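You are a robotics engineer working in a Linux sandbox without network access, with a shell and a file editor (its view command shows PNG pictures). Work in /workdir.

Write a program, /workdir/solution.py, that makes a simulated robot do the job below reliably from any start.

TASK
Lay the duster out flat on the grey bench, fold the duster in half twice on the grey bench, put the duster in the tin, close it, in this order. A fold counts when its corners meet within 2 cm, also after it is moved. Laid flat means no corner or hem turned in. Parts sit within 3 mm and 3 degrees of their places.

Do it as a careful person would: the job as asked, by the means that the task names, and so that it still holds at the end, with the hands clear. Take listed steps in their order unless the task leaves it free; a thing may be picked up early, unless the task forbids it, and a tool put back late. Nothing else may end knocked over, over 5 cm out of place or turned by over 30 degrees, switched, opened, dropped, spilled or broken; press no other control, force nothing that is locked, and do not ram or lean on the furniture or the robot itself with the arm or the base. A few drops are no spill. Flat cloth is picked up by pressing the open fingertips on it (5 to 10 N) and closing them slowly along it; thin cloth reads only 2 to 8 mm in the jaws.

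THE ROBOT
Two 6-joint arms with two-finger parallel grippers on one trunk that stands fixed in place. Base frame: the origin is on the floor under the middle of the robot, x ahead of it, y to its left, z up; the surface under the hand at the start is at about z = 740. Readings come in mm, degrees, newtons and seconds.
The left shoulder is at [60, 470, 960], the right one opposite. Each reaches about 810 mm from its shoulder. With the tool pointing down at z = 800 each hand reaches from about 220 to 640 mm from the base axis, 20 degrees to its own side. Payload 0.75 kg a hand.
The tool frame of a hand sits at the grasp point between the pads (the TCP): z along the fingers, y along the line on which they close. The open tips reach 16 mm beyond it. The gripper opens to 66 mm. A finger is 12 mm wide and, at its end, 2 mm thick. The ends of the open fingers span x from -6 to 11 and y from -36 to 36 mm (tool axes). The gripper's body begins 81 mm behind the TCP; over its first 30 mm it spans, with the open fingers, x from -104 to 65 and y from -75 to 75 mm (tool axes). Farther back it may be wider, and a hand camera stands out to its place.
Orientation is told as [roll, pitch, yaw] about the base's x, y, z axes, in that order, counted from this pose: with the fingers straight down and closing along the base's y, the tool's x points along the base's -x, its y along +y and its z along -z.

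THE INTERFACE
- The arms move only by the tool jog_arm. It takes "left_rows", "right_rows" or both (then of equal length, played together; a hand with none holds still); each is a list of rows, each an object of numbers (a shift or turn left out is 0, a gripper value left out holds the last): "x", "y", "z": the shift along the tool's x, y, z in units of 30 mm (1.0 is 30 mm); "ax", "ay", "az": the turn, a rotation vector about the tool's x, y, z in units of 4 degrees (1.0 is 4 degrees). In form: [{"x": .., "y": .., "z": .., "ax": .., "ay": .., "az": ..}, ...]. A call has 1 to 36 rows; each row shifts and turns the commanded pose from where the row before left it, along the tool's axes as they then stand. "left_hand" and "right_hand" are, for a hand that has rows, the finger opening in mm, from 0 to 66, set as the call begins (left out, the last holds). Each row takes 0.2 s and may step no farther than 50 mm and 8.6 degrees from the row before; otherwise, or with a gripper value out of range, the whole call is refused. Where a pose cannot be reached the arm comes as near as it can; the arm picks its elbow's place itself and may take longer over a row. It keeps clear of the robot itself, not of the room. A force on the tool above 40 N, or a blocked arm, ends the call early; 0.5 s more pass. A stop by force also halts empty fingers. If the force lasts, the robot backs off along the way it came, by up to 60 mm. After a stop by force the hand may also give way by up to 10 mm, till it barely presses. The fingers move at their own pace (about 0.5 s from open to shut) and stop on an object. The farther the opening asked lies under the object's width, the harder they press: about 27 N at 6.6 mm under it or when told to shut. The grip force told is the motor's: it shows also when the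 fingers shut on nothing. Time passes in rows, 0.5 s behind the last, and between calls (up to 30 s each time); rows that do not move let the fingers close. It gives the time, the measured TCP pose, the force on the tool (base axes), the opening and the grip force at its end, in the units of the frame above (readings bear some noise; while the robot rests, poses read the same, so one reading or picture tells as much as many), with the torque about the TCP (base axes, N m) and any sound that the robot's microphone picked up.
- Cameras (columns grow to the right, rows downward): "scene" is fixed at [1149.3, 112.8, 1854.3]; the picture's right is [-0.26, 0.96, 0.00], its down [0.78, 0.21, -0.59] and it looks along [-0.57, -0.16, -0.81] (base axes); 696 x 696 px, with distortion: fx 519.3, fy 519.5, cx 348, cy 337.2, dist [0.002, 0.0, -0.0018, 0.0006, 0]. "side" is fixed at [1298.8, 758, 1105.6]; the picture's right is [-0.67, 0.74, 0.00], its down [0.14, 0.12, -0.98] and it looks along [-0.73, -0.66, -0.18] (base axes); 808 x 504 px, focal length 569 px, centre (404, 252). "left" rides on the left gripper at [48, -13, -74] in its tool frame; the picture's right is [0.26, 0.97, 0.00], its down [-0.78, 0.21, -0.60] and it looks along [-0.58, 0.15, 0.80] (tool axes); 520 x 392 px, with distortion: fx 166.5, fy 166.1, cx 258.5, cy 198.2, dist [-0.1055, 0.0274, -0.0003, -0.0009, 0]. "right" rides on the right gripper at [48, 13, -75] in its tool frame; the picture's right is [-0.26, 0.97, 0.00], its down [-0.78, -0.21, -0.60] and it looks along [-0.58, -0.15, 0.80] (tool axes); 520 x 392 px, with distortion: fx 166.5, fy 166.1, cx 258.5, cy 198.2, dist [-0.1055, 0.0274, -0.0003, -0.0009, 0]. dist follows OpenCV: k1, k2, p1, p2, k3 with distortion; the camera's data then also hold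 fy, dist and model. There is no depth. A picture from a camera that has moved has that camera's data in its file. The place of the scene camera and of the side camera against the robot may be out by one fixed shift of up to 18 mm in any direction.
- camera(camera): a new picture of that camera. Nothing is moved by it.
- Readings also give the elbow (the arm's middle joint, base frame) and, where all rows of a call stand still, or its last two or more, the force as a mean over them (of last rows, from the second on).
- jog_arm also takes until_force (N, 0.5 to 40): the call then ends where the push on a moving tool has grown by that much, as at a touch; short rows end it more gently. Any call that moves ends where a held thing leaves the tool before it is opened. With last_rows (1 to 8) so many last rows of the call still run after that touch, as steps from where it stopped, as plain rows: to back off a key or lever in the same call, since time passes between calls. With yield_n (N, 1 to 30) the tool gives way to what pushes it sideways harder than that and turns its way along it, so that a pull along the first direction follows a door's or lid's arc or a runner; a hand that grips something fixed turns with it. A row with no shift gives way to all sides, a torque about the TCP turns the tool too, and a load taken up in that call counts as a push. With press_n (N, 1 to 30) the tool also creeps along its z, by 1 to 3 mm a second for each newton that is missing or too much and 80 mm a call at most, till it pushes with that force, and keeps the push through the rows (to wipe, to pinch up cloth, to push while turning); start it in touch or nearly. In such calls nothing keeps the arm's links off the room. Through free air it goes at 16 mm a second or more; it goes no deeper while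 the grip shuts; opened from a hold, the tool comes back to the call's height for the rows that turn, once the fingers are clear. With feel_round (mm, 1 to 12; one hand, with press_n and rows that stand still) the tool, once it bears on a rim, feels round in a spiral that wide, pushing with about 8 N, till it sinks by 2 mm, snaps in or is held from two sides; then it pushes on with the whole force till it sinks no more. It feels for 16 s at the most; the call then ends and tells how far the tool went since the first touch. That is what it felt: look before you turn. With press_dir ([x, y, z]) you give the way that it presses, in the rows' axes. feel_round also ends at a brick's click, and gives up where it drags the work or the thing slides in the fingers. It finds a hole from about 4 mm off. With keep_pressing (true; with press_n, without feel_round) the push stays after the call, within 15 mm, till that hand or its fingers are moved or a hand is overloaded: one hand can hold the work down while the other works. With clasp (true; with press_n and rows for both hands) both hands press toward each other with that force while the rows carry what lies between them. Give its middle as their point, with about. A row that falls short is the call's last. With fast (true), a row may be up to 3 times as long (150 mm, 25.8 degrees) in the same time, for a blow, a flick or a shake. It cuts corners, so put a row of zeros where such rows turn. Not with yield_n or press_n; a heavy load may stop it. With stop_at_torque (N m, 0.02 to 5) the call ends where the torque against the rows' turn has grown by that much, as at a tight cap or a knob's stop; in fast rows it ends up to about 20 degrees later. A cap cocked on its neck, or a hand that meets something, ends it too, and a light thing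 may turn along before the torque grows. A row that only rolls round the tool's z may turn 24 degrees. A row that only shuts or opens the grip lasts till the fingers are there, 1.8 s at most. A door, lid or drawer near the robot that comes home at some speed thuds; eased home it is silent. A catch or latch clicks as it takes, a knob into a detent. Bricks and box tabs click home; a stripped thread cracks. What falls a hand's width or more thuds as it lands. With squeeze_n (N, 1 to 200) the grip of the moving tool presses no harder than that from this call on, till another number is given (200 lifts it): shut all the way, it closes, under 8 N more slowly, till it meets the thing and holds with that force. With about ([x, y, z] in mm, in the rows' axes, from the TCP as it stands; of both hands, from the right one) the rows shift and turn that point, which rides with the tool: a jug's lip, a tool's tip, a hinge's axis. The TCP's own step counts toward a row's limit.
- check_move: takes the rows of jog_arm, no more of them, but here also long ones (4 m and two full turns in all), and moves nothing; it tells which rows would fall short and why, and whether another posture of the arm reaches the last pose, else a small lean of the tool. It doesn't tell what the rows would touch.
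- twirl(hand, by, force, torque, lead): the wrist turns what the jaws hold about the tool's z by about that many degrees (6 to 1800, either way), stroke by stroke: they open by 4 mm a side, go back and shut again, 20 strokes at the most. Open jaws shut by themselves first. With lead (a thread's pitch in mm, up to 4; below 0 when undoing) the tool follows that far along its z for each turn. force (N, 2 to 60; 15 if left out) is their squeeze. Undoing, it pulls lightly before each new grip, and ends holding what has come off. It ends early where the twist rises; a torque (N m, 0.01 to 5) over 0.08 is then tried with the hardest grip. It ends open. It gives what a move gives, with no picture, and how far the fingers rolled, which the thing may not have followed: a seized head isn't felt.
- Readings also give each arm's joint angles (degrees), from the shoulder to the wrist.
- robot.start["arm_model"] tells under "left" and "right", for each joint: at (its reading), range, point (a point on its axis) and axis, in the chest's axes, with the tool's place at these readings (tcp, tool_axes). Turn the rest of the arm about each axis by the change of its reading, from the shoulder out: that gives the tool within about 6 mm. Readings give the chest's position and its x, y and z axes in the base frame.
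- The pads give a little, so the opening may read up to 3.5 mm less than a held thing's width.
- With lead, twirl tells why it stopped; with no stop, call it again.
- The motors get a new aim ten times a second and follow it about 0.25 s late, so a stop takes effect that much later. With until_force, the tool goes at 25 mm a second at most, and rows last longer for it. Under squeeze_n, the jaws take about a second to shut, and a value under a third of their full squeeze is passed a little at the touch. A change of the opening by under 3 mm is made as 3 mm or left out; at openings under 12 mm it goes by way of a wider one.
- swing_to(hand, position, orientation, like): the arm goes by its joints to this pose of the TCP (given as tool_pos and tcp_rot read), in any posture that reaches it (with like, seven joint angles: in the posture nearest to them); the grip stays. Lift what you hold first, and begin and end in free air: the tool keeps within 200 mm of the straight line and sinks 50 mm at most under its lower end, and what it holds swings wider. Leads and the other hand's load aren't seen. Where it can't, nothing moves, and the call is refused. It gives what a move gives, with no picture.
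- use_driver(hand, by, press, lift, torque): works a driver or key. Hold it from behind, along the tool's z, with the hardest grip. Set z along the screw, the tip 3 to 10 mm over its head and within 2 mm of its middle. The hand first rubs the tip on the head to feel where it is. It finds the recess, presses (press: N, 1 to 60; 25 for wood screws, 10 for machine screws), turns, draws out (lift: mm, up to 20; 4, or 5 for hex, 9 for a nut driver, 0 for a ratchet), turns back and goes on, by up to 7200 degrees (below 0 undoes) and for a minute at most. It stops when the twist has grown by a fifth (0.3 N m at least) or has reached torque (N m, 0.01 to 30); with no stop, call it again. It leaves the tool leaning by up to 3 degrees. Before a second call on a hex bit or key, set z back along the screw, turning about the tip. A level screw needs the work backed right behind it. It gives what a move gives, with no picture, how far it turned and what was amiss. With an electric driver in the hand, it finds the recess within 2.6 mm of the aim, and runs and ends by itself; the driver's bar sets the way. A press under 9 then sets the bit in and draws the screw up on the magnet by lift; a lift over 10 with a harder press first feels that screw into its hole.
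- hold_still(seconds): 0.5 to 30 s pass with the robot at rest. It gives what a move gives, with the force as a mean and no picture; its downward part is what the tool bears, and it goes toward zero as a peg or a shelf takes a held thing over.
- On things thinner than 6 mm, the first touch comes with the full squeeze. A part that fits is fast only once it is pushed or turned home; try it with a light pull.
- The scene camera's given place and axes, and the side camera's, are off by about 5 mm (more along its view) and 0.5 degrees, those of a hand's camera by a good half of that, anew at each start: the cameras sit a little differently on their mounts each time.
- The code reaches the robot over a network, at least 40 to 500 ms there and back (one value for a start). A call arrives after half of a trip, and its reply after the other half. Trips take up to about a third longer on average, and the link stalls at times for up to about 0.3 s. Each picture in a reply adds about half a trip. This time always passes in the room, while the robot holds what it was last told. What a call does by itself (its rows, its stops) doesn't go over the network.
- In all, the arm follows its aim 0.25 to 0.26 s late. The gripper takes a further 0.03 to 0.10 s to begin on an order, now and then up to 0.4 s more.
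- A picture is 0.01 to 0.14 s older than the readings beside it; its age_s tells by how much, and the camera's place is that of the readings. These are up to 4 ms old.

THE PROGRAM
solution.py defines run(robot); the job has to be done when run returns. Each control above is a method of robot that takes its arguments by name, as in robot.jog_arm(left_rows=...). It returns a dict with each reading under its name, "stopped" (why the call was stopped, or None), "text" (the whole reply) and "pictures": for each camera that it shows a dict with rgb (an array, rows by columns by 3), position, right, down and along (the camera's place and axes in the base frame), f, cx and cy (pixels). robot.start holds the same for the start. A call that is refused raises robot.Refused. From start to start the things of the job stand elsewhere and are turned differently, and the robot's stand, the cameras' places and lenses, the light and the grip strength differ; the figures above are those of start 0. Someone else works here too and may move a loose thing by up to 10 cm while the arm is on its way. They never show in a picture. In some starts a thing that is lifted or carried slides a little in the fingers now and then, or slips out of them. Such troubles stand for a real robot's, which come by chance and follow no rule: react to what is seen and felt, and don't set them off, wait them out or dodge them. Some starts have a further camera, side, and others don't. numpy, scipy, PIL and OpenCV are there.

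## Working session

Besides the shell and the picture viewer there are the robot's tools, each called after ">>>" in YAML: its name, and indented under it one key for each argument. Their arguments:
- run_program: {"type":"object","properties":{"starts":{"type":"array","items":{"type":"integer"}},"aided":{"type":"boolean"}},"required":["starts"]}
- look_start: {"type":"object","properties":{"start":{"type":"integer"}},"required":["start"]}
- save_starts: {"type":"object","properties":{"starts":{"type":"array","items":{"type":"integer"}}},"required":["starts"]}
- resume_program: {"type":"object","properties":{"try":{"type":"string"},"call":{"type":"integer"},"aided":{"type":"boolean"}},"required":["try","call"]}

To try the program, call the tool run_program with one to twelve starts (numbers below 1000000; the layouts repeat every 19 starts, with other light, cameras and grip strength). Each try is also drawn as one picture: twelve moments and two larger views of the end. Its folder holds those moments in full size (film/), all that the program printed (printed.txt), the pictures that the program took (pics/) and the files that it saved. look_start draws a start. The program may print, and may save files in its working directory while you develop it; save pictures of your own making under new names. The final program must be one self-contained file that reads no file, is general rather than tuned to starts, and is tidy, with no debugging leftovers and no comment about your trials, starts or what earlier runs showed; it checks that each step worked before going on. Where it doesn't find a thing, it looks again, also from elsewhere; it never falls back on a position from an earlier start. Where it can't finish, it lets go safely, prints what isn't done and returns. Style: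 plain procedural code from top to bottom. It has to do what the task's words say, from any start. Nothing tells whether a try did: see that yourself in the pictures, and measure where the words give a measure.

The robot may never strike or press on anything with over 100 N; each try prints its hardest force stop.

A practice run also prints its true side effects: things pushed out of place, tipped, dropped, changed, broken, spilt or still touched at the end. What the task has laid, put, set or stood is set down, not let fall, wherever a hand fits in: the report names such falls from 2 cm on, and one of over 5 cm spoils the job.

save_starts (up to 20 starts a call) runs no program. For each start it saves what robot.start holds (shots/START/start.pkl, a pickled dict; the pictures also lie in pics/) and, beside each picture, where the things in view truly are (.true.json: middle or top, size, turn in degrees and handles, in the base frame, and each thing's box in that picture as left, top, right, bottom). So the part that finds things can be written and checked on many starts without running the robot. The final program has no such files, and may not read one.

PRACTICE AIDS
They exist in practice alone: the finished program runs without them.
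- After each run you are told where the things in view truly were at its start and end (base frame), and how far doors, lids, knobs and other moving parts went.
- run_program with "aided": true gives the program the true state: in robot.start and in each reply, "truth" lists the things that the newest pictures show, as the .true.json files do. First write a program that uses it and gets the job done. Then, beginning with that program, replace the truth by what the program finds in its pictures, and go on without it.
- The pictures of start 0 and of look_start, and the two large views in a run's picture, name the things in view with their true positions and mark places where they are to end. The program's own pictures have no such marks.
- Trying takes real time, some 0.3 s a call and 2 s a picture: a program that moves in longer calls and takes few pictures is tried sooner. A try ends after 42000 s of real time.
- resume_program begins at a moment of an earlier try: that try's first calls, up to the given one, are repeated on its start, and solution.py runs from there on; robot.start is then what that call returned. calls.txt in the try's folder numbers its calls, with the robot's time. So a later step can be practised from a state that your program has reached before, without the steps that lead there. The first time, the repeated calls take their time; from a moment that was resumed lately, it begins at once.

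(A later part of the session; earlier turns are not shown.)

```bash
cd /workdir; cat src/g_fold.py
```

```text
# ---------------------------------------------------------------- folding

HALF = DUSTER / 2
FIRST_LAY = ((-135, 135, 0.4), (-135, 114, 0.5), (-55, 82, 0.8), (-22, 44, 1.0), (0, 11, 1.0))
SECOND_LAY = ((-135, 135, 0.4), (-130, 125, 0.5), (-110, 100, 0.6), (-70, 78, 0.8), (-20, 32, 1.0), (0, 11, 1.0))
LEAVE = ((-14, 23, 1.0), (30, 27, 1.0), (32, 90, 0.7))          # advance, height and share of the hand's tilt
FOLD_TILT, PACKET_TILT, SCOOP_TILT = 30.0, 40.0, 58.0
RIDGE = ((-12, 42), (-30, 52), (-40, 26), (64, 16), (22, 18))   # advance and height, from the pinch on the crease
DEPTHS = (2.0, 1.0, 2.5, 1.5)           # how far within the crease it is pinched, attempt by attempt


def lay_poses(pose, way, tilt, steps):
    """The poses with which a hand lays a hanging fold down toward the heading way; pose is upright, where it ends."""
    return [tilted((above(pose[0][:2] + advance * toward(way), height), pose[1]), way, share * tilt)
            for advance, height, share in steps]


def lay_down(paths, quick):
    """Carries the folded edge through the paths' poses and leaves it by the last three. Tells whether it was held all the way."""
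    trail_down({hand: path[:-3] for hand, path in paths.items()}, quick)
    held = all(map(holds, paths))
    glance("side", quiet=True)
    move({hand: path[-3] for hand, path in paths.items()}, 7.0, {hand: 44.0 for hand in paths})
    move({hand: path[-2:] for hand, path in paths.items()}, 12.0)
    return held


def first_fold_path(pose, start, end):
    """From a pinch on the duster's middle line: up, round to where the lay begins, down and away."""
    turning = [shifted(carried(pose, start, start + share * (end - [-135.0, 0.0, 0.0] - start)), height * UP)
               for share, height in ((0.0, 55.0), (0.2, 115.0), (0.6, 135.0))]
    turning[2] = tilted(turning[2], end[2], 0.3 * FOLD_TILT)
    return turning + lay_poses(carried(pose, start, end), end[2], FOLD_TILT, FIRST_LAY + LEAVE)


def first_fold_holds(box):
    """Poses for both hands at the ends of the duster's middle line, with where the line is and where it is to go."""
    start = np.r_[box[:2], box[2] + 180.0]
    for y in (40.0, 10.0, -20.0):
        end, choices = np.array([352.0, free_middle(y), 180.0]), {}
        for hand in HANDS:
            place = box[:2] + SIDE[hand] * (HALF - 11) * toward(box[2] + 90)
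            poses = [(cost, (above(place, 0.0), grip_axes(yaw, lean))) for cost, yaw, lean in pinch_choices(hand, place, box[2])]
            choices[hand] = [(cost, pose) for cost, pose in poses
                             if all(has_room(hand, step) for step in first_fold_path(pose, start, end))]
        pairs = [(a + b, left, right) for a, left in choices["left"] for b, right in choices["right"] if hand_gap(left, right) > 16]
        if pairs:
            return dict(zip(HANDS, min(pairs, key=lambda pair: pair[0])[1:])), start, end
    return None


def see_strip():
    """The rectangle of the duster folded once, or None where it does not lie so."""
    strip, stray = box_round(see_duster()[0])
    return strip if is_sized(strip, HALF + 5, DUSTER - 8, 16.0) and stray < 28.0 else None


def fold_once(box):
    """Lifts the flat duster by its middle line, so that it hangs double, and lays it down. Gives the strip or None."""
    poses, start, end = first_fold_holds(box)
    move({hand: shifted(poses[hand], 110 * UP) for hand in HANDS}, 40.0, {hand: OPEN for hand in HANDS})
    for hand in HANDS:
        found = see_box(look(hand), box)
        if found is None:
            return None
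        poses[hand] = carried(poses[hand], box, found)
    mark("fold1")
    if not pinch(poses, 9.0, 1, 6.0):
        let_go(HANDS)
        return None
    mark("pinched")
    glance("side")
    held = lay_down({hand: [within_reach(hand, pose) for pose in first_fold_path(poses[hand], start, end)] for hand in HANDS}, 2)
    return see_strip() if held else None


def under_edge(xy, height, into, tilt, yaw):
    """The pose of the open hand, tilted to point toward the heading into, whose lower fingertip is at xy."""
    axes = tilted((None, grip_axes(yaw)), into + 180.0, tilt)[1]
    return above(xy, height) + (OPEN / 2 + 1) * axes[:, 1] * np.sign(axes[2, 1]), axes


def packet_place():
    """Where the left hand can lay the second fold so that the right can take it up: (x, y, heading from fold to hems)."""
    nearest = max(300.0, bench_limits()[0][0] + 72)
    for dx, y, into in itertools.product((0.0, -20.0, 20.0), (135.0, 150.0, 115.0, 175.0), (100.0, 90.0, 110.0, 80.0)):
        place = np.array([nearest + dx, y])
        laying = lay_poses((above(place, 0.0), grip_axes(into - 90)), into + 180, PACKET_TILT, SECOND_LAY + LEAVE)
        taking = [under_edge(place + depth * toward(into), 0.0, into, SCOOP_TILT, into - 90) for depth in (-65.0, 20.0)]
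        if all(has_room("left", pose) for pose in laying) and all(has_room("right", pose) for pose in taking):
            return np.r_[place, into]
    raise Trouble("there is no room for the second fold")


def outline_at_hand(view, height):
    """The duster's outline, where nothing hides it, as seen from the hand's fingertips: (ahead, to the left)."""
    middle, ahead = (view.tcp + view.tool @ TIP)[:2], unit(-view.tool[:2, 0])
    outline, light = footprint(view, middle - 160, middle + 160, height)
    return np.zeros((0, 2)) if outline is None else (outline[light > 0.45] - middle) @ np.array([ahead, across(ahead)]).T


def halves_match(view):
    """Whether the strip's two ends lie like mirror images on either side of the jaws, drawn in by a tall ridge."""
    local = outline_at_hand(view, 3.0)
    ends = [local[(abs(local[:, 0] + 18) < 28) & (side * local[:, 1] > 45)] for side in (1, -1)]
    if min(map(len, ends)) < 25:
        return False
    left, right = (np.polyval(np.polyfit(*end.T, 1), [-50.0, 50.0]) for end in ends)
    note("uneven", left + right, left - right)
    return abs(left + right).max() < 16 and np.mean(left - right) < 182


def depth_on_crease(view):
    """How far within the crease the fingertips stand, or None where it does not show."""
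    local = outline_at_hand(view, 1.5)
    edge = local[(abs(local[:, 0]) < 16) & (abs(local[:, 1]) < 50), 0]
    return -float(np.median(edge)) if len(edge) > 20 else None


def pinch_crease(strip, depth):
    """Pinches the strip lightly in the middle of its crease. Both layers move together only if the fingertips straddle
    its very edge; they land from within, in case it stands up. Gives the pose of the pinch, or None."""
    hand = "left"
    move({hand: (above(strip[:2] - 30 * toward(strip[2]), 120.0), grip_axes(strip[2]))}, 40.0, {hand: OPEN})
    strip = see_box(look(hand), strip)
    if strip is None or not is_sized(strip, HALF - 2, DUSTER - 4, 10.0):
        return None
    mark("ridge")
    inward = np.r_[toward(strip[2]), 0.0]
    pose = aim = above(strip, 0.0) - (strip[3] / 2 - depth) * inward, grip_axes(strip[2])
    for _ in range(4):
        touch_down({hand: aim}, 8.0, {hand: SPAN}, 5.0, {hand: 0.3 * inward + UP})
        level([hand], 8.0)
        still([hand], 3, **pressing([hand], 4.0))
        found = depth_on_crease(look(hand))
        note("depth", found)
        if found is None or abs(found - depth) < 2.0:
            break
        aim = shifted(aim, 0.8 * (depth - found) * inward)
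        move({hand: raised(hand, 25.0)}, 15.0)
    else:
        return None
    gather([hand], 4.0, GENTLE)
    shot("bitten")
    note("pinch", [S.arm[hand].gap, S.arm[hand].squeeze])
    return pose if holds(hand) else None


def grip_ridge(strip, depth):
    """Lifts and draws the strip by its crease till a ridge stands right across its middle. The jaws then slide along
    the ridge, so that it cannot topple, crease its far end and shut on its middle. Tells whether they hold it evenly."""
    hand, pose = "left", pinch_crease(strip, depth)
    if pose is None:
        return False
    inward = unit(-pose[1][:2, 0])
    path = [shifted(pose, np.r_[advance * inward, height]) for advance, height in RIDGE]
    move({hand: path[:-2]}, 10.0)
    shot("drawn")
    for station, hold in zip(path[-2:], (0.0, GENTLE)):
        still([hand], 2, {hand: 36.0})
        move({hand: station}, 12.0)
        settle({hand: station})
        shot("slid")
        still([hand], 3, {hand: hold})
        shot("nipped")
    note("gripped", S.arm[hand].gap, *tell_corners(), S.arm[hand].squeeze)
    return holds(hand) and halves_match(look(hand))


def straighten_strip():
    """Draws the two ends of the crease apart. Gives the strip or None."""
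    tips = tips_of(see_duster()[0])
    ends = tips[np.argsort(tips[:, 0])[:2]] + [7.0, 0.0]
    middle = np.array([max(ends[:, 0].mean(), 325.0), ends[:, 1].mean()])
    goals = middle + np.outer([1.0, -1.0], (HALF + 3) * unit(ends[0] - ends[1]))
    return see_strip() if pull_apart(ends, goals, 18.0, 0.2) else None


def look_down(hand, xy, yaw):
    """A picture from the hand's camera, taken from straight over xy."""
    pose = within_reach(hand, (above(xy + 22 * toward(yaw), 160.0), grip_axes(yaw)))
    move({hand: [raised(hand, max(0.0, BENCH_Z + 100 - aim_of(hand)[0][2])), pose]}, 35.0, {hand: OPEN})
    return look(hand)


def is_packet(outline):
    """Whether the outline, seen from above, is that of the duster folded twice: a full square of half its side."""
    sides = cv2.minAreaRect(outline.astype(np.float32))[1]
    note("packet", np.array(sides), f"{area_of(outline) / np.prod(sides):.2f}")
    return 112 < min(sides) and max(sides) < 139 and area_of(outline) > 0.87 * np.prod(sides)


def see_packet(into):
    """The rectangle of the duster folded twice, or None where it does not lie so."""
    middle = see_duster()[0].mean(0)
    outline = footprint(look_down("left", middle, into - 90), middle - 200, middle + 200, 3.0)[0]
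    return box_round(outline, into)[0] if outline is not None and is_packet(outline) else None


def fold_again(strip):
    """Takes the strip by a ridge across its middle and lays it down doubled. Gives the packet or None."""
    hand, end = "left", packet_place()
    for attempt, depth in enumerate(DEPTHS):
        strip = straighten_strip() if attempt else strip
        if strip is None:
            break
        if grip_ridge(strip, depth):
            mark("fold2")
            path = lay_poses((above(end, 0.0), grip_axes(end[2] - 90)), end[2] + 180, PACKET_TILT, SECOND_LAY + LEAVE)
            return see_packet(end[2]) if lay_down({hand: [raised(hand, 120.0)] + path}, 0) else None
        let_go([hand])
    return None


# ---------------------------------------------------------------- into the tin

OVER_RIM = ((-50, 160, 0.3), (-140, 155, 0.5), (-140, 128, 0.7), (-90, 112, 0.8), (-45, 75, 1.0), (-15, 45, 1.0),
            (0, 28, 1.0), (0, 30, 1.0), (22, 48, 1.0), (25, 110, 0.8))
TIN_TILT = 35.0


def pin_pose(packet):
    """A pose in which the left hand's fingertips hold the packet down and leave room for the right hand."""
    into = packet[2]
    scoop = under_edge(packet[:2] - (packet[3] / 2 - 30) * toward(into), 0.0, into, SCOOP_TILT, into - 90)
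    for tilt, way, yaw in itertools.product((18.0, 10.0, 0.0), (0.0, -40.0, -70.0), (-90.0, -120.0, -60.0)):
        pose = tilted((above(packet[:2] + 30 * toward(into), 0.0), grip_axes(into + yaw)), into + way, tilt)
        if hand_gap(pose, scoop) > 0 and all(has_room("left", shifted(pose, rise * UP)) for rise in (-10.0, 70.0)):
            return pose
    raise OutOfReach("the left hand cannot pin the packet")


def take_packet(packet):
    """The left hand pins the packet while the right slides a finger under its folded edge and shuts.
    Tells whether the right hand holds it."""
    into, inward, pin = packet[2], toward(packet[2]), pin_pose(packet)
    edge = packet[:2] - packet[3] / 2 * inward
    move({"left": shifted(pin, 70 * UP), "right": within_reach("right", under_edge(edge - 40 * inward, 70.0, into, 45.0, into - 90))},
         40.0, {"left": 0.0, "right": OPEN})
    packet = see_box(look("right"), packet)
    if packet is None:
        return False
    edge = packet[:2] - packet[3] / 2 * toward(packet[2])
    touch_down({"left": pin}, 4.0)
    still(["left"], 2, keep_pressing=True, **pressing(["left"], 4.0))
    touch_down({"right": under_edge(edge - 15 * inward, 0.0, packet[2], SCOOP_TILT, packet[2] - 90)}, 2.0)
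    move({"right": shifted(aim_of("right"), np.r_[45 * inward, 0.0])}, 5.0, touching=True, **pressing(["right"], 2.0))
    still(["right"], 3, {"right": 0.0})
    note("taken", S.arm["right"].gap, *tell_corners("side"))
    move({"left": [raised("left", 70.0), parked("left")]}, 30.0, {"left": 0.0})
    if not holds("right"):
        still(["right"], 3, {"right": OPEN})
        move({"right": shifted(aim_of("right"), np.r_[-45 * inward, 25.0])}, 10.0)
        return False
    lifted = tilted((above(edge - 30 * inward, 140.0), grip_axes(into - 90)), into + 180, 35.0)
    move({"right": within_reach("right", lifted)}, 14.0)
    return holds("right")


def tin_path():
    """The right hand's poses for trailing the packet over the tin's rim and leaving it inside."""
    tin = S.things["tin"]
    for into in sorted(tin[2] + 90.0 * np.arange(4), key=lambda into: abs(wrap(into - 105.0))):
        path = lay_poses((above(tin[:2] - 22 * toward(into), 0.0), grip_axes(into - 90)), into + 180, TIN_TILT, OVER_RIM)
        if all(has_room("right", pose, ()) for pose in path):
            return path
    raise Trouble("the right hand cannot reach into the tin")


def lies_in_tin():
    """Looks into the tin from above. Tells whether the packet, which the walls mirror dimly, lies on its floor, still square."""
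    view = look_down("right", S.things["tin"][:2], heading(-aim_of("right")[1][:, 0]))
    S.things["tin"] = tin = fit_thing("tin", S.things["tin"], view, loose=True)[0]
    outline = footprint(view, tin[:2] - 200, tin[:2] + 200, TIN_FLOOR + 4, dimmest=0.62)[0]
    if outline is None:
        return False
    witness(outline)
    return is_packet(outline) and outside_square(tin, TIN_INSIDE + 5, outline).max() == 0


def put_in_tin(packet):
    """Carries the folded duster into the tin. Tells whether it lies there as it should."""
    locate("tin")
    for _ in range(3):
        if take_packet(packet):
            break
        packet = see_packet(packet[2])
        if packet is None:
            return False
    else:
        return False
    mark("carry")
    for _ in range(4):
        move({"right": tin_path()[0]}, 18.0)
        if see_closely("right", "tin") is not None:
            break
        move({"right": parked("right")}, 18.0)
        locate("tin")
    mark("over")
    return holds("right") and lay_down({"right": tin_path()[1:]}, 0) and lies_in_tin()
```

```bash
cd /workdir; cat src/i_main.py src/f_flatten.py
```

```text
# ---------------------------------------------------------------- the job

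def pack_duster():
    """Lays the duster flat, folds it twice and puts it in the tin; begins again where a step has gone wrong."""
    while S.reply["time"] < PATIENCE:
        park()
        locate("tin")
        locate("lid")
        clear_lid()
        square = lay_flat()
        mark("flat")
        try:
            strip = fold_once(square)
            mark("strip")
            packet = None if strip is None else fold_again(strip)
            mark("packet")
            if packet is not None and put_in_tin(packet):
                return
        except OutOfReach as reason:
            note(reason)
        set_down(HANDS)
    raise Trouble("the duster is not folded and in the tin")


def run(robot):
    begin(robot)
    left_to_do = "lay the duster flat, fold it twice, put it in the tin, close the tin"
    try:
        if not calibrate():
            park()
            calibrate()
        mark("cal")
        pack_duster()
        left_to_do = "close the tin"
        close_tin()
        park()
    except (Trouble, robot.Refused) as reason:
        print(f"Stopped: {reason}. Not done: {left_to_do}.")
        set_down(HANDS)


# ---------------------------------------------------------------- laying the duster flat

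PLEAT = 46.0                            # how far from the held hem the pleat is raised
FLAT_WITHIN = 12.0                      # a corner or hem that is turned in takes more than this off the square
SWOOP = ((0.0, 235.0), (0.0, 188.0), (0.55, 152.0), (0.82, 92.0), (0.93, 64.0), (1.0, 36.0), (0.94, 3.0))  # share of the way, height


def free_middle(y):
    """The y nearest to this one at which the open duster has room between the tin and the lid."""
    right = square_corners(S.things["tin"], TIN_HALF)[:, 1].max()
    left = square_corners(S.things["lid"], LID_HALF)[:, 1].min()
    spare = max(0.0, (left - right - DUSTER) / 2 - 50)
    return float(np.clip(y, (left + right) / 2 - spare, (left + right) / 2 + spare))


def hold_choices(hand, corner, way, body):
    """Ways to pinch a corner whose hem runs to the other hand (way 1: anticlockwise), such that the hand can then
    turn the cloth's body toward the heading body. A flap stays outside the jaws, by which the pleat is later drawn out."""
    angle, choices = float(np.clip(corner.angle, 40.0, 100.0)), []
    side_hem = heading(corner.inward) + way * angle / 2
    swing = wrap(body - side_hem)
    for skew in (0.0, angle / 4, angle / 2):
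        closing = side_hem - way * skew
        on_hem = corner.place + toward(side_hem - way * angle) * (13.0 - skew / 6) / toward(angle)[1]
        place = on_hem + toward(closing) * PLEAT
        choices += [SimpleNamespace(cost=cost + skew / 50 + abs(swing) / 150, corner=corner, yaw=yaw + swing,
                                    pose=(above(place, 0.0), grip_axes(yaw, lean)))
                    for cost, yaw, lean in pinch_choices(hand, place, closing) if -165 < SIDE[hand] * (yaw + swing) < 100]
    return sorted(choices, key=lambda choice: choice.cost)


def pair_worth(first, second, between_them):
    """What it is worth to lift the duster by two corners with so much outline between them:
    most where they are likely to share a hem, and more the farther apart they lie."""
    apart, real = norm(second.place - first.place), expit([first.merit, second.merit])
    share_hem = expit(0.8 * np.log(real).sum() - 0.06 * max(0.0, between_them - DUSTER - 5)
                      - 0.16 * max(0.0, apart - DUSTER) + 0.014 * apart - 1.7)
    return 6.0 * share_hem + real.sum() + min(apart, 280.0) / 80


def choose_pair(outline, corners):
    """The best two corners that both hands can pinch: (heading of the cloth's body, a hold for each hand), or None."""
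    pairs, known = [], {}
    for first, second in itertools.permutations(corners, 2):
        between_them = (second.index - first.index) % len(outline)
        if norm(second.place - first.place) > 90 and between_them < 0.55 * len(outline):
            for hands, body in ((HANDS, 0.0), (HANDS[::-1], 180.0)):
                slant = abs(wrap(heading(across(second.place - first.place)) - body))
                if slant < 115:
                    pairs.append((slant / 120 - pair_worth(first, second, between_them), body, hands, (first, second)))
    best = np.inf, None
    for cost, body, hands, ends in sorted(pairs, key=lambda pair: pair[0]):
        if cost + 0.3 > best[0]:
            break
        keys = [(hand, corner.index, body) for hand, corner in zip(hands, ends)]
        for key, corner, way in zip(keys, ends, (1, -1)):
            if key not in known:
                known[key] = hold_choices(key[0], corner, way, body)
        for a, b in itertools.product(known[keys[0]], known[keys[1]]):
            total = cost + (a.cost + b.cost) / 2
            if total < best[0] and min(hand_gap(shifted(a.pose, rise * UP), b.pose) for rise in (-25, 0, 25)) > 16:
                best = total, (body, dict(zip(hands, (a, b))))
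    return best[1]


def pinch_corners(grips):
    """Looks at the corners from just above and pinches them. Tells whether both hands hold cloth."""
    move({hand: shifted(grip.pose, 110 * UP) for hand, grip in grips.items()}, 40.0, {hand: OPEN for hand in grips})
    poses = {}
    for hand, grip in grips.items():
        place = see_corner(look(hand), grip.corner)
        if place is None:
            note("corner gone", hand)
            return False
        poses[hand] = shifted(grip.pose, np.r_[place - grip.corner.place, 0.0])
    return hand_gap(*poses.values()) > 6 and pinch(poses, within=6.0)


def hanging_length():
    """How far the cloth hangs down from the hands, as the scene camera shows it."""
    view, left, right = look("scene"), pose_of("left")[0], pose_of("right")[0]
    drop, share = np.meshgrid(np.arange(0.0, 240.0, 2.0), np.linspace(-0.2, 1.2, 150), indexing="ij")
    sheet = right + share[..., None] * (left - right) - drop[..., None] * UP
    shows = is_purple(sample(view.image, project(view, sheet))).sum(1) > 4
    return drop[shows, 0].max() if shows.any() else DUSTER


def lay_paths(way, y, apart, yaws, length):
    """For each hand the poses with which cloth that hangs so long is trailed down along x, as far as the arms allow; or None."""
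    edge, scale = max(bench_limits()[0][0], 220.0), np.clip((length - 24.0) / (SWOOP[1][1] - 36.0), 0.35, 1.0)
    heights = [min(height, 36.0 + scale * (height - 36.0)) for _, height in SWOOP]
    for short in (0.0, 15.0, 30.0, 50.0, 75.0, 105.0):
        first, last = (230.0 + short / 3, 465.0 - short / 2) if way > 0 else (edge + 305.0 - short, edge + 85.0 - short / 3)
        paths = hanging_paths(list(zip((first + share * (last - first) for share, _ in SWOOP), heights)), y, apart, yaws)
        if paths is not None:
            return paths
    return None


def unpinch(way):
    """Lets go of the pleats, sets the front fingertips on the flap and draws it on till the pleats are out."""
    still(HANDS, 2, {hand: 30.0 for hand in HANDS})
    glance(*HANDS)
    poses = {}
    for hand in HANDS:
        place, axes = aim_of(hand)
        ahead = unit(axes[:, 1] * [1, 1, 0]) * np.sign(way * axes[0, 1])
        dip = 7.0 + math.degrees(math.asin(axes[2, 1])) * np.sign(way * axes[0, 1])
        poses[hand] = turned((above(pose_of(hand)[0] - 22.0 * ahead - [0.0, 18.0 * SIDE[hand], 0.0], 6.0), axes), np.cross(UP, ahead) * dip)
    move({hand: [within_reach(hand, shifted(pose, rise * UP)) for rise in (10.0, 10.0, 0.0)] for hand, pose in poses.items()},
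         6.0, {hand: OPEN for hand in HANDS}, touching=True)
    still(HANDS, 4, **pressing(HANDS, 4.0))
    glance(*HANDS)
    move({hand: within_reach(hand, shifted(aim_of(hand), [way * 52.0, SIDE[hand] * 5.0, 0.0])) for hand in HANDS}, 9.0,
         touching=True, **pressing(HANDS, 4.0))
    move({hand: raised(hand, 60.0) for hand in HANDS}, 15.0)


def spread(body, grips):
    """With a corner in each hand: lifts the duster, draws its hem taut and lays it down, trailing behind the hands.
    They set off so quickly that the lower hem lands pointing back. Tells whether it could."""
    way, y, yaws = -toward(body)[0], free_middle(0.0), {hand: grips[hand].yaw for hand in HANDS}
    apart = norm((pose_of("left")[0] - pose_of("right")[0])[:2])
    hang = hanging_paths([(370.0 - 70.0 * way, 245.0)], y, apart, yaws)
    if hang is None:
        note("no hang", yaws, apart)
        return False
    move({hand: [raised(hand, 90.0)] + hang[hand] for hand in HANDS}, 24.0)
    apart, length = stretch(330.0), hanging_length()
    note("length", length)
    paths = lay_paths(way, y, apart, yaws, length)
    if paths is None:
        note("no path", yaws, apart)
        return False
    trail_down(paths, 4)
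    unpinch(way)
    return True


def touch_choices(hand, places):
    """The tool axes with which the shut fingertips reach all these places on the bench: (cost, a pose for each place)."""
    out, choices = heading(np.mean(places, 0) - S.arm[hand].points[1][:2]), []
    for lean, swing in itertools.product((0.0, 12.0, -12.0, 24.0, -24.0, 34.0), (0.0, 40.0, -40.0)):
        poses = [(above(place, 0.0), grip_axes(out + swing * SIDE[hand], lean)) for place in places]
        if all(has_room(hand, shifted(pose, rise * UP)) for pose in poses for rise in (0.0, 60.0)):
            choices.append((abs(lean) + abs(swing) / 8, poses))
    return choices


def pull_apart(tips, goals, inset, slant):
    """Strokes a fingertip down on each of two opposite corners, slanting from within, and slides the corners to their goals.
    Tells whether the hands have room for it."""
    choices, shifts, ways_up = [], {}, {}
    for hand, i in zip(HANDS, np.argsort(-tips[:, 1])):
        inward = unit(tips[1 - i] - tips[i])
        shifts[hand], ways_up[hand] = np.r_[goals[i] - tips[i], 0.0], np.r_[slant * inward, 1.0]
        choices.append(touch_choices(hand, tips[i] + inset * inward + [np.zeros(2), 35 * slant * inward, goals[i] - tips[i]]))
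    pairs = [(a + b, left[0], right[0]) for (a, left), (b, right) in itertools.product(*choices) if min(map(hand_gap, left, right)) > 16]
    if not pairs:
        return False
    poses = dict(zip(HANDS, min(pairs, key=lambda pair: pair[0])[1:]))
    move({hand: shifted(pose, 35 * ways_up[hand] + 25 * UP) for hand, pose in poses.items()}, 40.0, {hand: 0.0 for hand in HANDS})
    touch_down(poses, 4.0, ways_up=ways_up)
    glance(*HANDS)
    move({hand: shifted(aim_of(hand), shifts[hand]) for hand in HANDS}, 6.0, touching=True, **pressing(HANDS, 4.0))
    move({hand: raised(hand, 60.0) for hand in HANDS}, 15.0)
    return True


def pull_diagonal(outline, turn_number):
    """Draws two opposite corners of the duster out to those of a square. Tells whether the hands could reach any."""
    tips = np.array([sharpened(outline, tip) for tip in tips_of(outline)])
    square = square_through(tips)
    square += np.clip([np.clip(square[0], 375.0, 440.0) - square[0], free_middle(0.0) - square[1], -wrap(square[2], 90.0)],
                      [-45.0, -15.0, -10.0], [45.0, 15.0, 10.0])
    goals = square_corners(square, DUSTER / 2)
    first = int(np.prod(tips[0] - tips[2]) > 0) ^ turn_number % 2
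    note("smooth", norm(tips[0] - tips[2]), norm(tips[1] - tips[3]))
    return any(pull_apart(tips[k::2], goals[k::2], 11.0, 1.0) for k in (first, 1 - first))


def is_flat(outline, within):
    """Whether the outline is the duster's full square, lying where both hands can fold it."""
    box, stray = box_round(outline)
    return is_sized(box, DUSTER, DUSTER, within) and stray < within and first_fold_holds(box) is not None


def lies_open(outline, corners):
    """Whether the duster is spread so far that drawing its corners apart may flatten it."""
    likely = np.array([corner.place for corner in corners if corner.merit > -2.5]).reshape(-1, 2)
    all_show = all((np.linalg.norm(likely - tip, axis=1) < 15).any() for tip in tips_of(outline))
    return area_of(outline) > (0.54 if all_show else 0.79) * DUSTER**2


def smooth():
    """Looks at the duster and, where it lies open, draws its diagonals out in turn for as long as it gains by that.
    Gives its outline and corners as last seen."""
    outline, corners = see_duster()
    areas, gaining = [area_of(outline)], lies_open(outline, corners)
    while gaining and not is_flat(outline, min(6.5 + 1.5 * len(areas), FLAT_WITHIN)) and pull_diagonal(outline, len(areas)):
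        outline, corners = see_duster()
        areas.append(area_of(outline))
        gaining = len(areas) < 3 or len(areas) < 8 and max(areas[-2:]) > 1.02 * max(areas[:-2])
    return outline, corners


def inner_places(outline):
    """Points well inside the outline, those farthest from its edge first."""
    points = outline[::12]
    points = np.vstack([points + share * (outline.mean(0) - points) for share in (0.3, 0.6, 1.0)])
    depths = np.array([cv2.pointPolygonTest(outline.astype(np.float32), tuple(map(float, p)), True) for p in points])
    return points[np.argsort(-depths)[:max(1, (depths > 15).sum())]]


def single_hold(outline, corners):
    """A hand and its pose for pinching the duster: at a corner if it can be, else anywhere, also in the tin."""
    spots = [(corner.place + 28 * corner.inward, [heading(corner.inward) + skew for skew in (0, 30, -30)]) for corner in corners]
    spots += [(place, [0.0, 90.0, 45.0, 135.0]) for place in inner_places(outline)]
    for place, closings in spots:
        hands = HANDS if place[1] > 0 else HANDS[::-1]
        if outside_square(S.things["tin"], TIN_INSIDE - 48, place) == 0:
            for yaw in S.things["tin"][2] + 90.0 * np.arange(4):
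                pose = above(place, TIN_FLOOR), grip_axes(yaw)
                if has_room("right", pose, ()) and has_room("right", shifted(pose, 110 * UP), ()):
                    return "right", pose
        for hand in hands:
            choices = [choice for closing in closings for choice in pinch_choices(hand, place, closing)]
            if choices:
                return hand, (above(place, 0.0), grip_axes(*min(choices)[1:]))
    raise Trouble("the duster lies out of reach")


def drag_out(outline, corners):
    """Lifts the duster with one hand till it hangs and trails it down along the middle of the bench."""
    hand, pose = single_hold(outline, corners)
    note("drag", hand, pose[0])
    move({hand: shifted(pose, 100 * UP)}, 40.0, {hand: OPEN})
    if pinch({hand: pose}):
        y, yaw = free_middle(0.0), -50.0 * SIDE[hand]
        path = [within_reach(hand, (above((x, y + SIDE[hand] * side), height), grip_axes(yaw, 20.0)))
                for x, side, height in ((250, -20, 280), (280, -10, 240), (470, 50, 40), (510, 60, 12))]
        move({hand: [raised(hand, 130.0), raised(hand, 260.0)] + path}, 20.0)
    set_down([hand])


def lay_flat():
    """Works on the duster till it lies as a full square within both hands' reach. Gives its rectangle."""
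    doubtful, tail, failures = [], np.zeros(2), 0
    while S.reply["time"] < PATIENCE:
        try:
            outline, corners = smooth()
            if is_flat(outline, FLAT_WITHIN):
                return box_round(outline)[0]
            for corner in corners:
                trailing = 0 < (outline @ tail).max() - corner.place @ tail + 5 < 25 * norm(tail)
                corner.merit += 2.0 * (trailing and area_of(outline) < 0.62 * DUSTER**2)
                corner.merit += S.chance.normal(0.0, 0.3) - sum(norm(corner.place - place) < 50 for place in doubtful)
            corners = sorted(corners, key=lambda corner: -corner.merit)[:7]
            pair = choose_pair(outline, corners) if failures < 3 else None
            if pair is None:
                doubtful, tail, failures = [], np.zeros(2), 0
                drag_out(outline, corners)
                continue
            confess(pair)
            doubtful, failures = doubtful + [hold.corner.place for hold in pair[1].values()] * 2, failures + 1
            if pinch_corners(pair[1]) and spread(*pair):
                tail, failures = toward(pair[0]), 0
                doubtful = [aim_of(hand)[0][:2] - 40 * tail for hand in HANDS]
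                continue
        except OutOfReach as reason:
            note(reason)
        set_down(HANDS)
    raise Trouble("the duster will not lie flat")
```

```bash
cd /workdir; cat src/c_motion.py src/d_cloth.py; cat dev/hooks.py dev/full.py dev/build.sh
```

```text
# ---------------------------------------------------------------- moving the arms

SAG = np.array([0.0, 0.27, 0.2, 0.6, 0.0, -0.35])       # a joint's reading less its command, without friction
STICK = np.array([0.25, 0.5, 0.42, 0.17, 0.17, 0.25])   # how far a joint trails its command


def take(reply):
    """Stores the readings of a reply."""
    S.reply = reply
    for hand in HANDS:
        arm = S.arm[hand]
        axes = Rotation.from_euler("xyz", reply[hand + "_tcp_rot"], degrees=True).as_matrix() @ DOWN_POSE
        q = inverse(arm, np.array(reply[hand + "_tool_pos"], float), axes)
        arm.q = np.array(reply[hand + "_joint angles"], float)[JOINTS] if q is None else q
        arm.gap, arm.squeeze = reply[hand + "_finger_gap"], reply[hand + "_grip_force"]
        arm.force = np.array(reply.get(hand + "_mean force") or reply[hand + "_wrist_force"], float)
        arm.moment = np.array(reply[hand + "_moment"], float)
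    return reply


def pose_of(hand):
    return pose_at(hand, S.arm[hand].q)


def rows_between(a, b, step, spin):
    return max(1, math.ceil(norm(b[0] - a[0]) / step), math.ceil(norm(turn_between(a[1], b[1])) / spin))


def row_from(a, b):
    shift, spin = a[1].T @ (b[0] - a[0]) / 30, a[1].T @ turn_between(a[1], b[1]) / 4
    return dict(zip(("x", "y", "z", "ax", "ay", "az"), map(float, np.r_[shift, spin])))


def joint_leg(hand, q, goal, count):
    """Joint readings along the straight line to a pose or, where that leaves the reach, by the joints."""
    end, start = joints_for(hand, goal, 0.0), pose_at(hand, q)
    if end is None:
        raise OutOfReach(f"the {hand} hand cannot reach {np.round(goal[0])}")
    leg = [joints_for(hand, between(start, goal, i / count), 0.0) for i in range(1, count)] + [end]
    if any(point is None for point in leg):
        return [q + (end - q) * (i + 1) / count for i in range(count)]
    return leg


def plan_rows(tracks, pace):
    """Rows that take the arms along their joint readings, each joint led by as much as it trails."""
    rows = {hand: [] for hand in tracks}
    for points in zip(*tracks.values()):
        steps = {}
        for hand, q in zip(tracks, points):
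            arm = S.arm[hand]
            last = forward(arm, arm.planned - SAG + STICK * arm.lead)
            arm.planned, arm.lead = q, np.clip(arm.lead + (q - arm.planned) / 0.08, -1, 1)
            steps[hand] = last, forward(arm, q - SAG + STICK * arm.lead)
        count = max(rows_between(*step, pace * 48.0, pace * 8.3) for step in steps.values())
        for hand, step in steps.items():
            rows[hand] += [row_from(between(*step, i / count), between(*step, (i + 1) / count)) for i in range(count)]
    return rows


def aim_of(hand):
    return pose_at(hand, S.arm[hand].planned)


def move(paths, step=30.0, grips=None, touching=False, **options):
    """Moves hands together through their lists of poses, step mm to a row. Gives why it was stopped, or None.
    Unless a hand is touching something, its next move starts from where it has got to."""
    paths = {hand: [aim_of(hand)] + (path if isinstance(path, list) else [path]) for hand, path in paths.items()}
    tracks, pace = {hand: [S.arm[hand].planned] for hand in paths}, 3.0 if options.get("fast") else 1.0
    for k in range(1, max(map(len, paths.values()))):
        legs = {hand: (path[min(k, len(path)) - 1], path[min(k, len(path) - 1)]) for hand, path in paths.items()}
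        count = max(rows_between(*leg, step, pace * 6.5) for leg in legs.values())
        for hand, leg in legs.items():
            tracks[hand] += joint_leg(hand, tracks[hand][-1], leg[1], count)
    rows = plan_rows({hand: track[1:] for hand, track in tracks.items()}, pace)
    options.update({hand + "_hand": float(gap) for hand, gap in (grips or {}).items()})
    stopped = None
    for first in range(0, max(map(len, rows.values())), 36):
        if not stopped:
            part = {hand + "_rows": rows[hand][first:first + 36] for hand in rows}
            stopped = take(S.robot.jog_arm(**part, **options))["stopped"]
    for hand in paths:
        if stopped or not touching:
            S.arm[hand].planned = S.arm[hand].q
    return stopped


def still(hands, count=1, grips=None, **options):
    """Rows that do not move: for the fingers, for pressing and for a steady force reading."""
    options.update({hand + "_hand": float(gap) for hand, gap in (grips or {}).items()})
    return take(S.robot.jog_arm(**{hand + "_rows": [{}] * count for hand in hands}, **options))


def settle(goals, within=1.5, tries=3):
    """Corrects what the soft joints leave over."""
    for _ in range(tries):
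        off = {hand: goal for hand, goal in goals.items() if norm(pose_of(hand)[0] - goal[0]) > within}
        if not off:
            break
        move(off)


def look(camera):
    return make_view(camera, S.robot.camera(camera=camera)["pictures"][camera])


def within_reach(hand, pose):
    """The pose or, if the arm does not reach it, the nearest one on the way to the parking place."""
    for share in np.arange(0.0, 1.0, 0.04):
        if joints_for(hand, between(pose, parked(hand), share), 2.0) is not None:
            return between(pose, parked(hand), share)
    return parked(hand)


def raised(hand, by):
    return within_reach(hand, shifted(aim_of(hand), by * UP))


def begin(robot):
    S.robot, S.scene_error, S.chance = robot, np.zeros(6), np.random.default_rng(0)
    S.arm = {hand: load_arm(hand, robot.start) for hand in HANDS}
    take(robot.start)
    for arm in S.arm.values():
        arm.planned, arm.lead = arm.q, np.zeros(6)


def parked(hand):
    return above((300.0, 330.0 * SIDE[hand]), 260.0), grip_axes(-30.0 * SIDE[hand])


def park(hands=HANDS):
    """Takes the hands up and out of the scene camera's view of the work."""
    away = [hand for hand in hands if norm(aim_of(hand)[0] - parked(hand)[0]) > 25]
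    if away:
        move({hand: [raised(hand, max(0.0, BENCH_Z + 100 - aim_of(hand)[0][2])), parked(hand)] for hand in away}, 40.0)


def survey():
    """Pictures in which to seek a thing: from the scene camera, then with the hands parked, then from the hands."""
    yield look("scene")
    park()
    yield look("scene")
    for y, yaw in ((330.0, 0.0), (170.0, 0.0), (400.0, 60.0)):
        move({hand: (above((350.0, SIDE[hand] * y), 260.0), grip_axes(SIDE[hand] * yaw)) for hand in HANDS}, 40.0)
        yield from map(look, HANDS)
    park()


def notice(name, view, lift=0.0):
    """Seeks the lid or the tin in a picture and takes note of its place. Tells whether it was found."""
    found = find_lid(view, LID_TOP + lift) if name == "lid" else find_tin(view)
    if found is not None:
        S.things[name] = fit_thing(name, found, view, lift)[0]
    return found is not None


def locate(name, lift=0.0):
    if not any(notice(name, view, lift) for view in survey()):
        raise Trouble(f"the {name} is not to be seen")


def see_closely(hand, name, lift=0.0):
    """Refines the thing's place with the hand's camera. Gives how much higher than told its four corners are,
    or None if it is not where it was thought to be."""
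    thing, agree, heights = fit_thing(name, S.things[name], look(hand), lift, loose=True)
    note("closely", hand, name, thing - S.things[name], agree, heights, quiet=agree >= 22)
    if agree < 22 or norm((thing - S.things[name])[:2]) > 20 or abs(heights).max() > 14:
        return None
    S.things[name] = thing
    return heights


def calibrate():
    """Looks at the lid, the tin and the bench from several postures and fits the arms and cameras to them.
    Tells whether the pictures agree with the result."""
    views = [look("scene")] + [make_view(hand, S.robot.start["pictures"][hand]) for hand in HANDS]
    S.things = {"bench": find_bench(views[0])}
    locate("lid")
    locate("tin")
    for dx, dy, height, yaw, lean in ((0, 0, 195, 0, 0), (0, -60, 145, 85, 0), (20, -40, 145, 0, 25), (0, 40, 125, -90, 0),
                                      (-20, 60, 145, -130, 0), (-60, -120, 145, -30, 10)):
        goals = {}
        for hand, name in zip(HANDS, ("lid", "tin")):
            x, y = np.clip(S.things[name][0], 280.0, 470.0) + dx, max(SIDE[hand] * S.things[name][1], 260.0) + dy
            goals[hand] = within_reach(hand, (above((x, SIDE[hand] * y), height), grip_axes(SIDE[hand] * yaw, lean)))
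        move({hand: [goal, goal] for hand, goal in goals.items()}, 38.0, {hand: OPEN for hand in HANDS})
        views += [look(hand) for hand in HANDS]
    agree = adjust(views)
    note("calibrated", *[f"{share:.2f}/{count}" for share, count in agree.values()])
    return all(share > 0.6 for share, _ in agree.values())


# ---------------------------------------------------------------- seeing the duster

CORNER_WEIGHTS = (-0.087, -0.29, 5.4, 0.019, -1.39, -5.6)


def cloth_mask(plan, dimmest):
    """Where the plan shows the duster, out to the middle of its blurred edge, at no less than a share of its usual brightness."""
    sure = is_purple(plan)
    if not sure.any():
        return sure
    tint = plan[..., 0] + plan[..., 2] - 2 * plan[..., 1]
    edge = (cv2.dilate(sure.astype(np.uint8), np.ones((11, 11))) > 0) & (plan[..., 0] > plan[..., 1])
    return (sure | edge & (tint > 0.42 * np.median(tint[sure]))) & (plan[..., 2] > dimmest * np.median(plan[sure, 2]))


def footprint(view, low, high, height=1.5, dimmest=0.0):
    """The duster's outline as points 1 mm apart, anticlockwise, and for each how bright it is just outside:
    about 1 on bare bench, less in the shadow of a raised fold, and dark where the robot hides the hem."""
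    plan = plan_view(view, low, high, height, 1.0)
    mask = cv2.morphologyEx(cloth_mask(plan, dimmest).astype(np.uint8), cv2.MORPH_CLOSE, np.ones((7, 7)))
    mask = cv2.morphologyEx(mask, cv2.MORPH_OPEN, np.ones((3, 3)))
    contours = cv2.findContours(mask, cv2.RETR_EXTERNAL, cv2.CHAIN_APPROX_NONE)[0]
    if not contours or max(map(cv2.contourArea, contours)) < 400:
        return None, None
    points = gaussian_filter1d(low + max(contours, key=cv2.contourArea)[:, 0, ::-1], 1.0, axis=0, mode="wrap")
    run = np.r_[0, np.cumsum(np.linalg.norm(np.diff(points, axis=0), axis=1))]
    outline = np.stack([np.interp(np.arange(0, run[-1], 1.0), run, points[:, k]) for k in (0, 1)], -1)
    outward = unit(np.roll(outline, 4, 0) - np.roll(outline, -4, 0))[:, ::-1] * [-1, 1]
    beside = np.array([outline + gap * outward - low for gap in (3.0, 6.0)])
    return outline, sample(plan.max(-1), beside[..., ::-1]).min(0)


def line_through(points):
    """Middle, direction (first to last) and scatter of a row of points."""
    middle = points.mean(0)
    direction = np.linalg.svd(points - middle, full_matrices=False)[2][0]
    direction = direction * np.sign(direction @ (points[-1] - points[0]))
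    return middle, direction, float(np.std((points - middle) @ across(direction)))


def crossing(first, second):
    """Where two lines meet."""
    (p, u, _), (q, v, _) = first, second
    return p + u * ((q - p) @ across(v)) / (u @ across(v) + 1e-9)


def find_corners(outline, light, eye):
    """The outline's pointed places, best first. Merit is the log of the odds that one is a corner of the duster and
    no fold's tip: it is sharp, casts no shadow, lies far out and does not rise away from the eye."""
    count, corners = len(outline), []
    back, ahead = unit(np.roll(outline, 14, 0) - outline), unit(np.roll(outline, -14, 0) - outline)
    bend = wrap(np.degrees(np.arctan2(ahead[:, 1], ahead[:, 0]) - np.arctan2(-back[:, 1], -back[:, 0])))
    for i in np.flatnonzero(bend > 35):
        around = np.arange(i - 12, i + 13) % count
        if bend[i] < bend[around].max():
            continue
        lines = []
        for way in (1, -1):
            points, run = outline[(i + way * np.arange(5, 55)) % count], 14
            while run < 50 and line_through(points[:run + 6])[2] < 0.45 + 0.004 * run:
                run += 6
            lines.append(line_through(points[:run]))
        u, v = lines[0][1], lines[1][1]
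        angle = wrap(heading(v) - heading(u))
        if not 20 < angle < 140:
            continue
        place = crossing(*lines)
        blunt = float(np.linalg.norm(outline - place, axis=1).min())
        place, inward = place if blunt < 5 else outline[i], unit(u + v)
        cues = [max(0.0, angle - 90), min(blunt, 10.0), light[around].min(),
                norm(place - outline.mean(0)), inward @ unit(eye[:2] - place), 1.0]
        merit = float(np.dot(cues, CORNER_WEIGHTS))
        corners.append(SimpleNamespace(place=place, inward=inward, angle=angle, index=i, merit=merit))
    return sorted(corners, key=lambda corner: -corner.merit)


def area_of(outline):
    return cv2.contourArea(outline.astype(np.float32))


def tips_of(outline):
    """The four points of the outline that span the largest quadrilateral, anticlockwise."""
    hull = cv2.convexHull(outline.astype(np.float32))[:, 0].astype(float)
    hull = hull[np.argsort([heading(point - hull.mean(0)) for point in hull])]
    best = 0.0, None
    for i, first in enumerate(hull):
        for j in range(i + 2, len(hull)):
            sides = (hull - first) @ across(hull[j] - first)
            if np.ptp(sides) > best[0]:
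                best = np.ptp(sides), [i, sides.argmin(), j, sides.argmax()]
    return hull[best[1]]


def sharpened(outline, tip):
    """Where the hems beside this tip of the outline would meet if its corner lay flat."""
    index = np.linalg.norm(outline - tip, axis=1).argmin()
    place = crossing(*(line_through(outline[(index + way * np.arange(30, 70)) % len(outline)]) for way in (1, -1)))
    return place if norm(place - tip) < 27 and norm(place - outline.mean(0)) > norm(tip - outline.mean(0)) else tip


def square_through(tips):
    """(x, y, yaw) of the square that fits four points best; its corners are in the points' order."""
    middle = tips.mean(0)
    spokes = sum(complex(*(tip - middle)) * (-1j) ** k for k, tip in enumerate(tips))
    return np.r_[middle, math.degrees(np.angle(spokes)) - 45.0]


def fit_box(points, box):
    """Fits a rectangle (x, y, yaw, length along yaw, width) to outline points."""
    first, box = np.array(box, float), np.array(box, float)
    for reach in (30.0, 20.0, 12.0, 8.0, 5.0):
        normal, pull = 0.01 * np.eye(5), 0.01 * (first - box)
        for k in range(4):
            out = toward(box[2] + 90 * k)
            depth, along = (points - box[:2]) @ out - box[3 + k % 2] / 2, (points - box[:2]) @ across(out)
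            near = (abs(depth) < reach) & (abs(along) < box[4 - k % 2] / 2 - 8)
            rows = np.tile(np.r_[out, 0.0, 0.5 * (k % 2 == 0), 0.5 * (k % 2)], (near.sum(), 1))
            rows[:, 2] = -np.radians(along[near])
            weights = 1 / (1 + (3 * depth[near] / reach) ** 2)
            normal += rows.T @ (rows * weights[:, None])
            pull += rows.T @ (weights * depth[near])
        box += np.linalg.solve(normal, pull)
    return box


def box_round(outline, yaw=0.0):
    """The rectangle that fits the outline, counted from the side nearest to yaw, and how far the two stray apart."""
    middle, size, angle = cv2.minAreaRect(outline.astype(np.float32))
    quarters = round((yaw - angle) / 90)
    box = fit_box(outline, np.r_[middle, angle + 90 * quarters, size[::-1] if quarters % 2 else size])
    axes = np.array([toward(box[2]), toward(box[2] + 90)])
    local = (outline - box[:2]) @ axes.T
    corners = box[3:] / 2 * np.array([(1, 1), (1, -1), (-1, 1), (-1, -1)])
    blunt = np.linalg.norm(local[:, None] - corners, axis=2).min(0)
    return box, float(max(blunt.max(), abs((abs(local) - box[3:] / 2).max(1)).max()))


def is_sized(box, length, width, within):
    return abs(box[3] - length) < within and abs(box[4] - width) < within


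def see_box(view, box, least=0.6):
    """The duster's rectangle as a hand's own camera shows it, or None where too little of its outline lies on one."""
    reach = max(box[3:]) * 0.75 + 110
    outline, light = footprint(view, box[:2] - reach, box[:2] + reach)
    if outline is None or (light > 0.45).sum() < 100:
        return None
    found = fit_box(outline[light > 0.45], box)
    local = (outline[light > 0.45] - found[:2]) @ np.array([toward(found[2]), toward(found[2] + 90)]).T
    on_rim = np.mean(abs((abs(local) - found[3:] / 2).max(1)) < 8)
    note("box", view.name, found, found[:2] - box[:2], f"{on_rim:.2f}", quiet=True)
    return found if on_rim > least and norm(found[:2] - box[:2]) < 30 else None


def see_duster():
    """Parks the hands and gives the duster's outline and its corners. Takes note if the tin or the lid has been moved."""
    park()
    for view in survey():
        if view.name == "scene":
            notice("tin", view)
            notice("lid", view)
        outline, light = footprint(view, *bench_limits(-30.0))
        if outline is not None:
            park()
            witness(outline)
            return outline, find_corners(outline, light, view.place)
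    raise Trouble("the duster is not to be seen")


# ================================================================ development hooks
import pickle, copy, traceback, base64, zlib, time as _time
np.set_printoptions(precision=1, suppress=True, linewidth=250)
LOG = []
class Spy:
    def __init__(self, robot):
        self.robot, self.start, self.Refused = robot, robot.start, robot.Refused
        self.n = CALL0
        self.truth = {t['name']: t for t in robot.start.get('truth') or []}
    def __getattr__(self, name):
        def call(**kw):
            if getattr(S, 'reply', {}).get('time', 0) > LIMIT: raise SystemError('time limit')
            r = getattr(self.robot, name)(**kw); self.n += 1
            self.truth.update({t['name']: t for t in r.get('truth') or []})
            e = {k: v for k, v in r.items() if k not in ('pictures',)}
            e['pictures'] = {c: {k: v for k, v in p.items() if k != 'rgb'} for c, p in (r.get('pictures') or {}).items()}
            LOG.append(('call', self.n, name, kw, e))
            return r
        return call
CALL0 = 0
VERBOSE = True
LIMIT = 1e9
def state():
    return copy.deepcopy({k: v for k, v in vars(S).items() if k not in ('robot', 'reply', 'views', 'scene')})
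def mark(tag):
    LOG.append(('mark', S.robot.n, tag, state(), copy.deepcopy(S.robot.truth)))
def say(*a):
    line = ' '.join([f'[{S.robot.n} {S.reply["time"]:.0f}s]'] + [f'{x:.1f}' if isinstance(x, float) else str(x) for x in a]); LOG.append(('say', S.robot.n, line))
    if VERBOSE: print(line)
def true_corners():
    return np.array(S.robot.truth['duster']['own_corners'])
def dev_run(robot, body):
    t0 = _time.time(); spy = Spy(robot)
    try:
        body(spy)
    except Exception:
        print(traceback.format_exc()[-500:] if 'time limit' not in traceback.format_exc()[-40:] else 'time limit')
    finally:
        try: mark('end')
        except Exception: pass
        pickle.dump(LOG, open('log.pkl', 'wb')); print('wall', round(_time.time() - t0))
def restore(robot, blob):
    vars(S).update(pickle.loads(zlib.decompress(base64.b64decode(blob)))); S.robot = robot; S.reply = robot.start
def gauge():
    T = S.robot.truth; d = lambda n, k: np.r_[S.things[n][:2] - T[k]['centre'][:2], wrap(S.things[n][2] - T[k]['yaw'], 90)]
    return d('lid', 'blue lid'), d('tin', 'tin')
def note(*a, quiet=False):
    LOG.append(('note', S.robot.n, tuple(str(x) if isinstance(x, Exception) else x for x in a)))
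    if not quiet: say(*a)
def glance(*cams):
    for c in cams:
        try: S.robot.camera(camera=c)
        except S.robot.Refused: pass
def layout(robot):
    T = {t['name']: t for t in robot.start['truth']}
    return int(np.linalg.norm(np.array(TINS) - T['tin']['centre'][:2], axis=1).argmin())
TINS = [[499, -421], [355, -218], [409, -307], [430, -221], [465, -358], [511, -316], [470, -388], [400, -286], [366, -282], [374, -369], [398, -328], [408, -233], [406, -460], [281, -322], [475, -399], [433, -280], [391, -371], [430, -285], [519, -394]]
def lid_on_tin():
    T = S.robot.truth; l, t = T['blue lid'], T['tin']
    return np.r_[np.array(l['centre']) - t['centre'], wrap(l['yaw'] - t['yaw'], 90), l['tilt']]
def rect_of(outline):
    (cx, cy), (w, h), a = cv2.minAreaRect(outline.astype(np.float32)); 
    while abs(a) > 45: a, w, h = a - math.copysign(90, a), h, w
    return np.array([cx, cy]), np.array([w, h]), a
def glance(*cams, quiet=False):
    for c in cams:
        try: S.robot.camera(camera=c)
        except S.robot.Refused: pass
def spread_of():
    C = true_corners(); D = np.linalg.norm(C[:, None] - C[None], axis=2)
    return np.sort(D[np.triu_indices(4, 1)]).round().astype(int)
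def tell_corners(cam=None):
    if cam: glance(cam)
    return (spread_of(),) if 'duster' in S.robot.truth else ()
def witness(outline):
    box, stray = box_round(outline); mark('see'); D = S.robot.truth.get('duster')
    say('SEE', box[3:].round().astype(int), f'stray {stray:.0f} area {cv2.contourArea(outline.astype(np.float32)) / 240**2:.2f}', *((f"| open {D['lies_open']}", spread_of(), f"top {D['top_z'] - 740:.0f}") if D else ()))
def confess(pair):
    if 'duster' in S.robot.truth:
        C = true_corners(); D = {h: np.linalg.norm(C[:, :2] - g.corner.place, axis=1) for h, g in pair[1].items()}
        say('pair', pair[0], *[f'{h[0]} c{d.argmin()}/{d.min():.0f}' for h, d in D.items()])
_gauge, _lid_on_tin = gauge, lid_on_tin
def gauge(): return _gauge() if 'tin' in S.robot.truth else (None, None)
def lid_on_tin(): return _lid_on_tin() if 'tin' in S.robot.truth else None
job = run
def tell_heights():
    glance('side', 'scene')
    return (np.sort(true_corners()[:, 2] - 740).round().astype(int),) if 'duster' in S.robot.truth else ()
def shot(tag, hand='left'):
    glance(hand, 'side'); D = S.robot.truth.get('duster')
    note('shot', tag, pose_of(hand)[0] - [0, 0, 740], 'gap', S.arm[hand].gap, 'grip', S.arm[hand].squeeze, 'F', S.arm[hand].force[2], *((spread_of(), 'top', D['top_z'] - 740) if D else ()))
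VERBOSE = False
LIMIT = 800
def run(robot): dev_run(robot, job)
#!/bin/bash
cd /workdir; cat src/*.py dev/hooks.py "$@" > solution.py; python3 -m py_compile solution.py && rm -rf __pycache__ && echo BUILD OK
```

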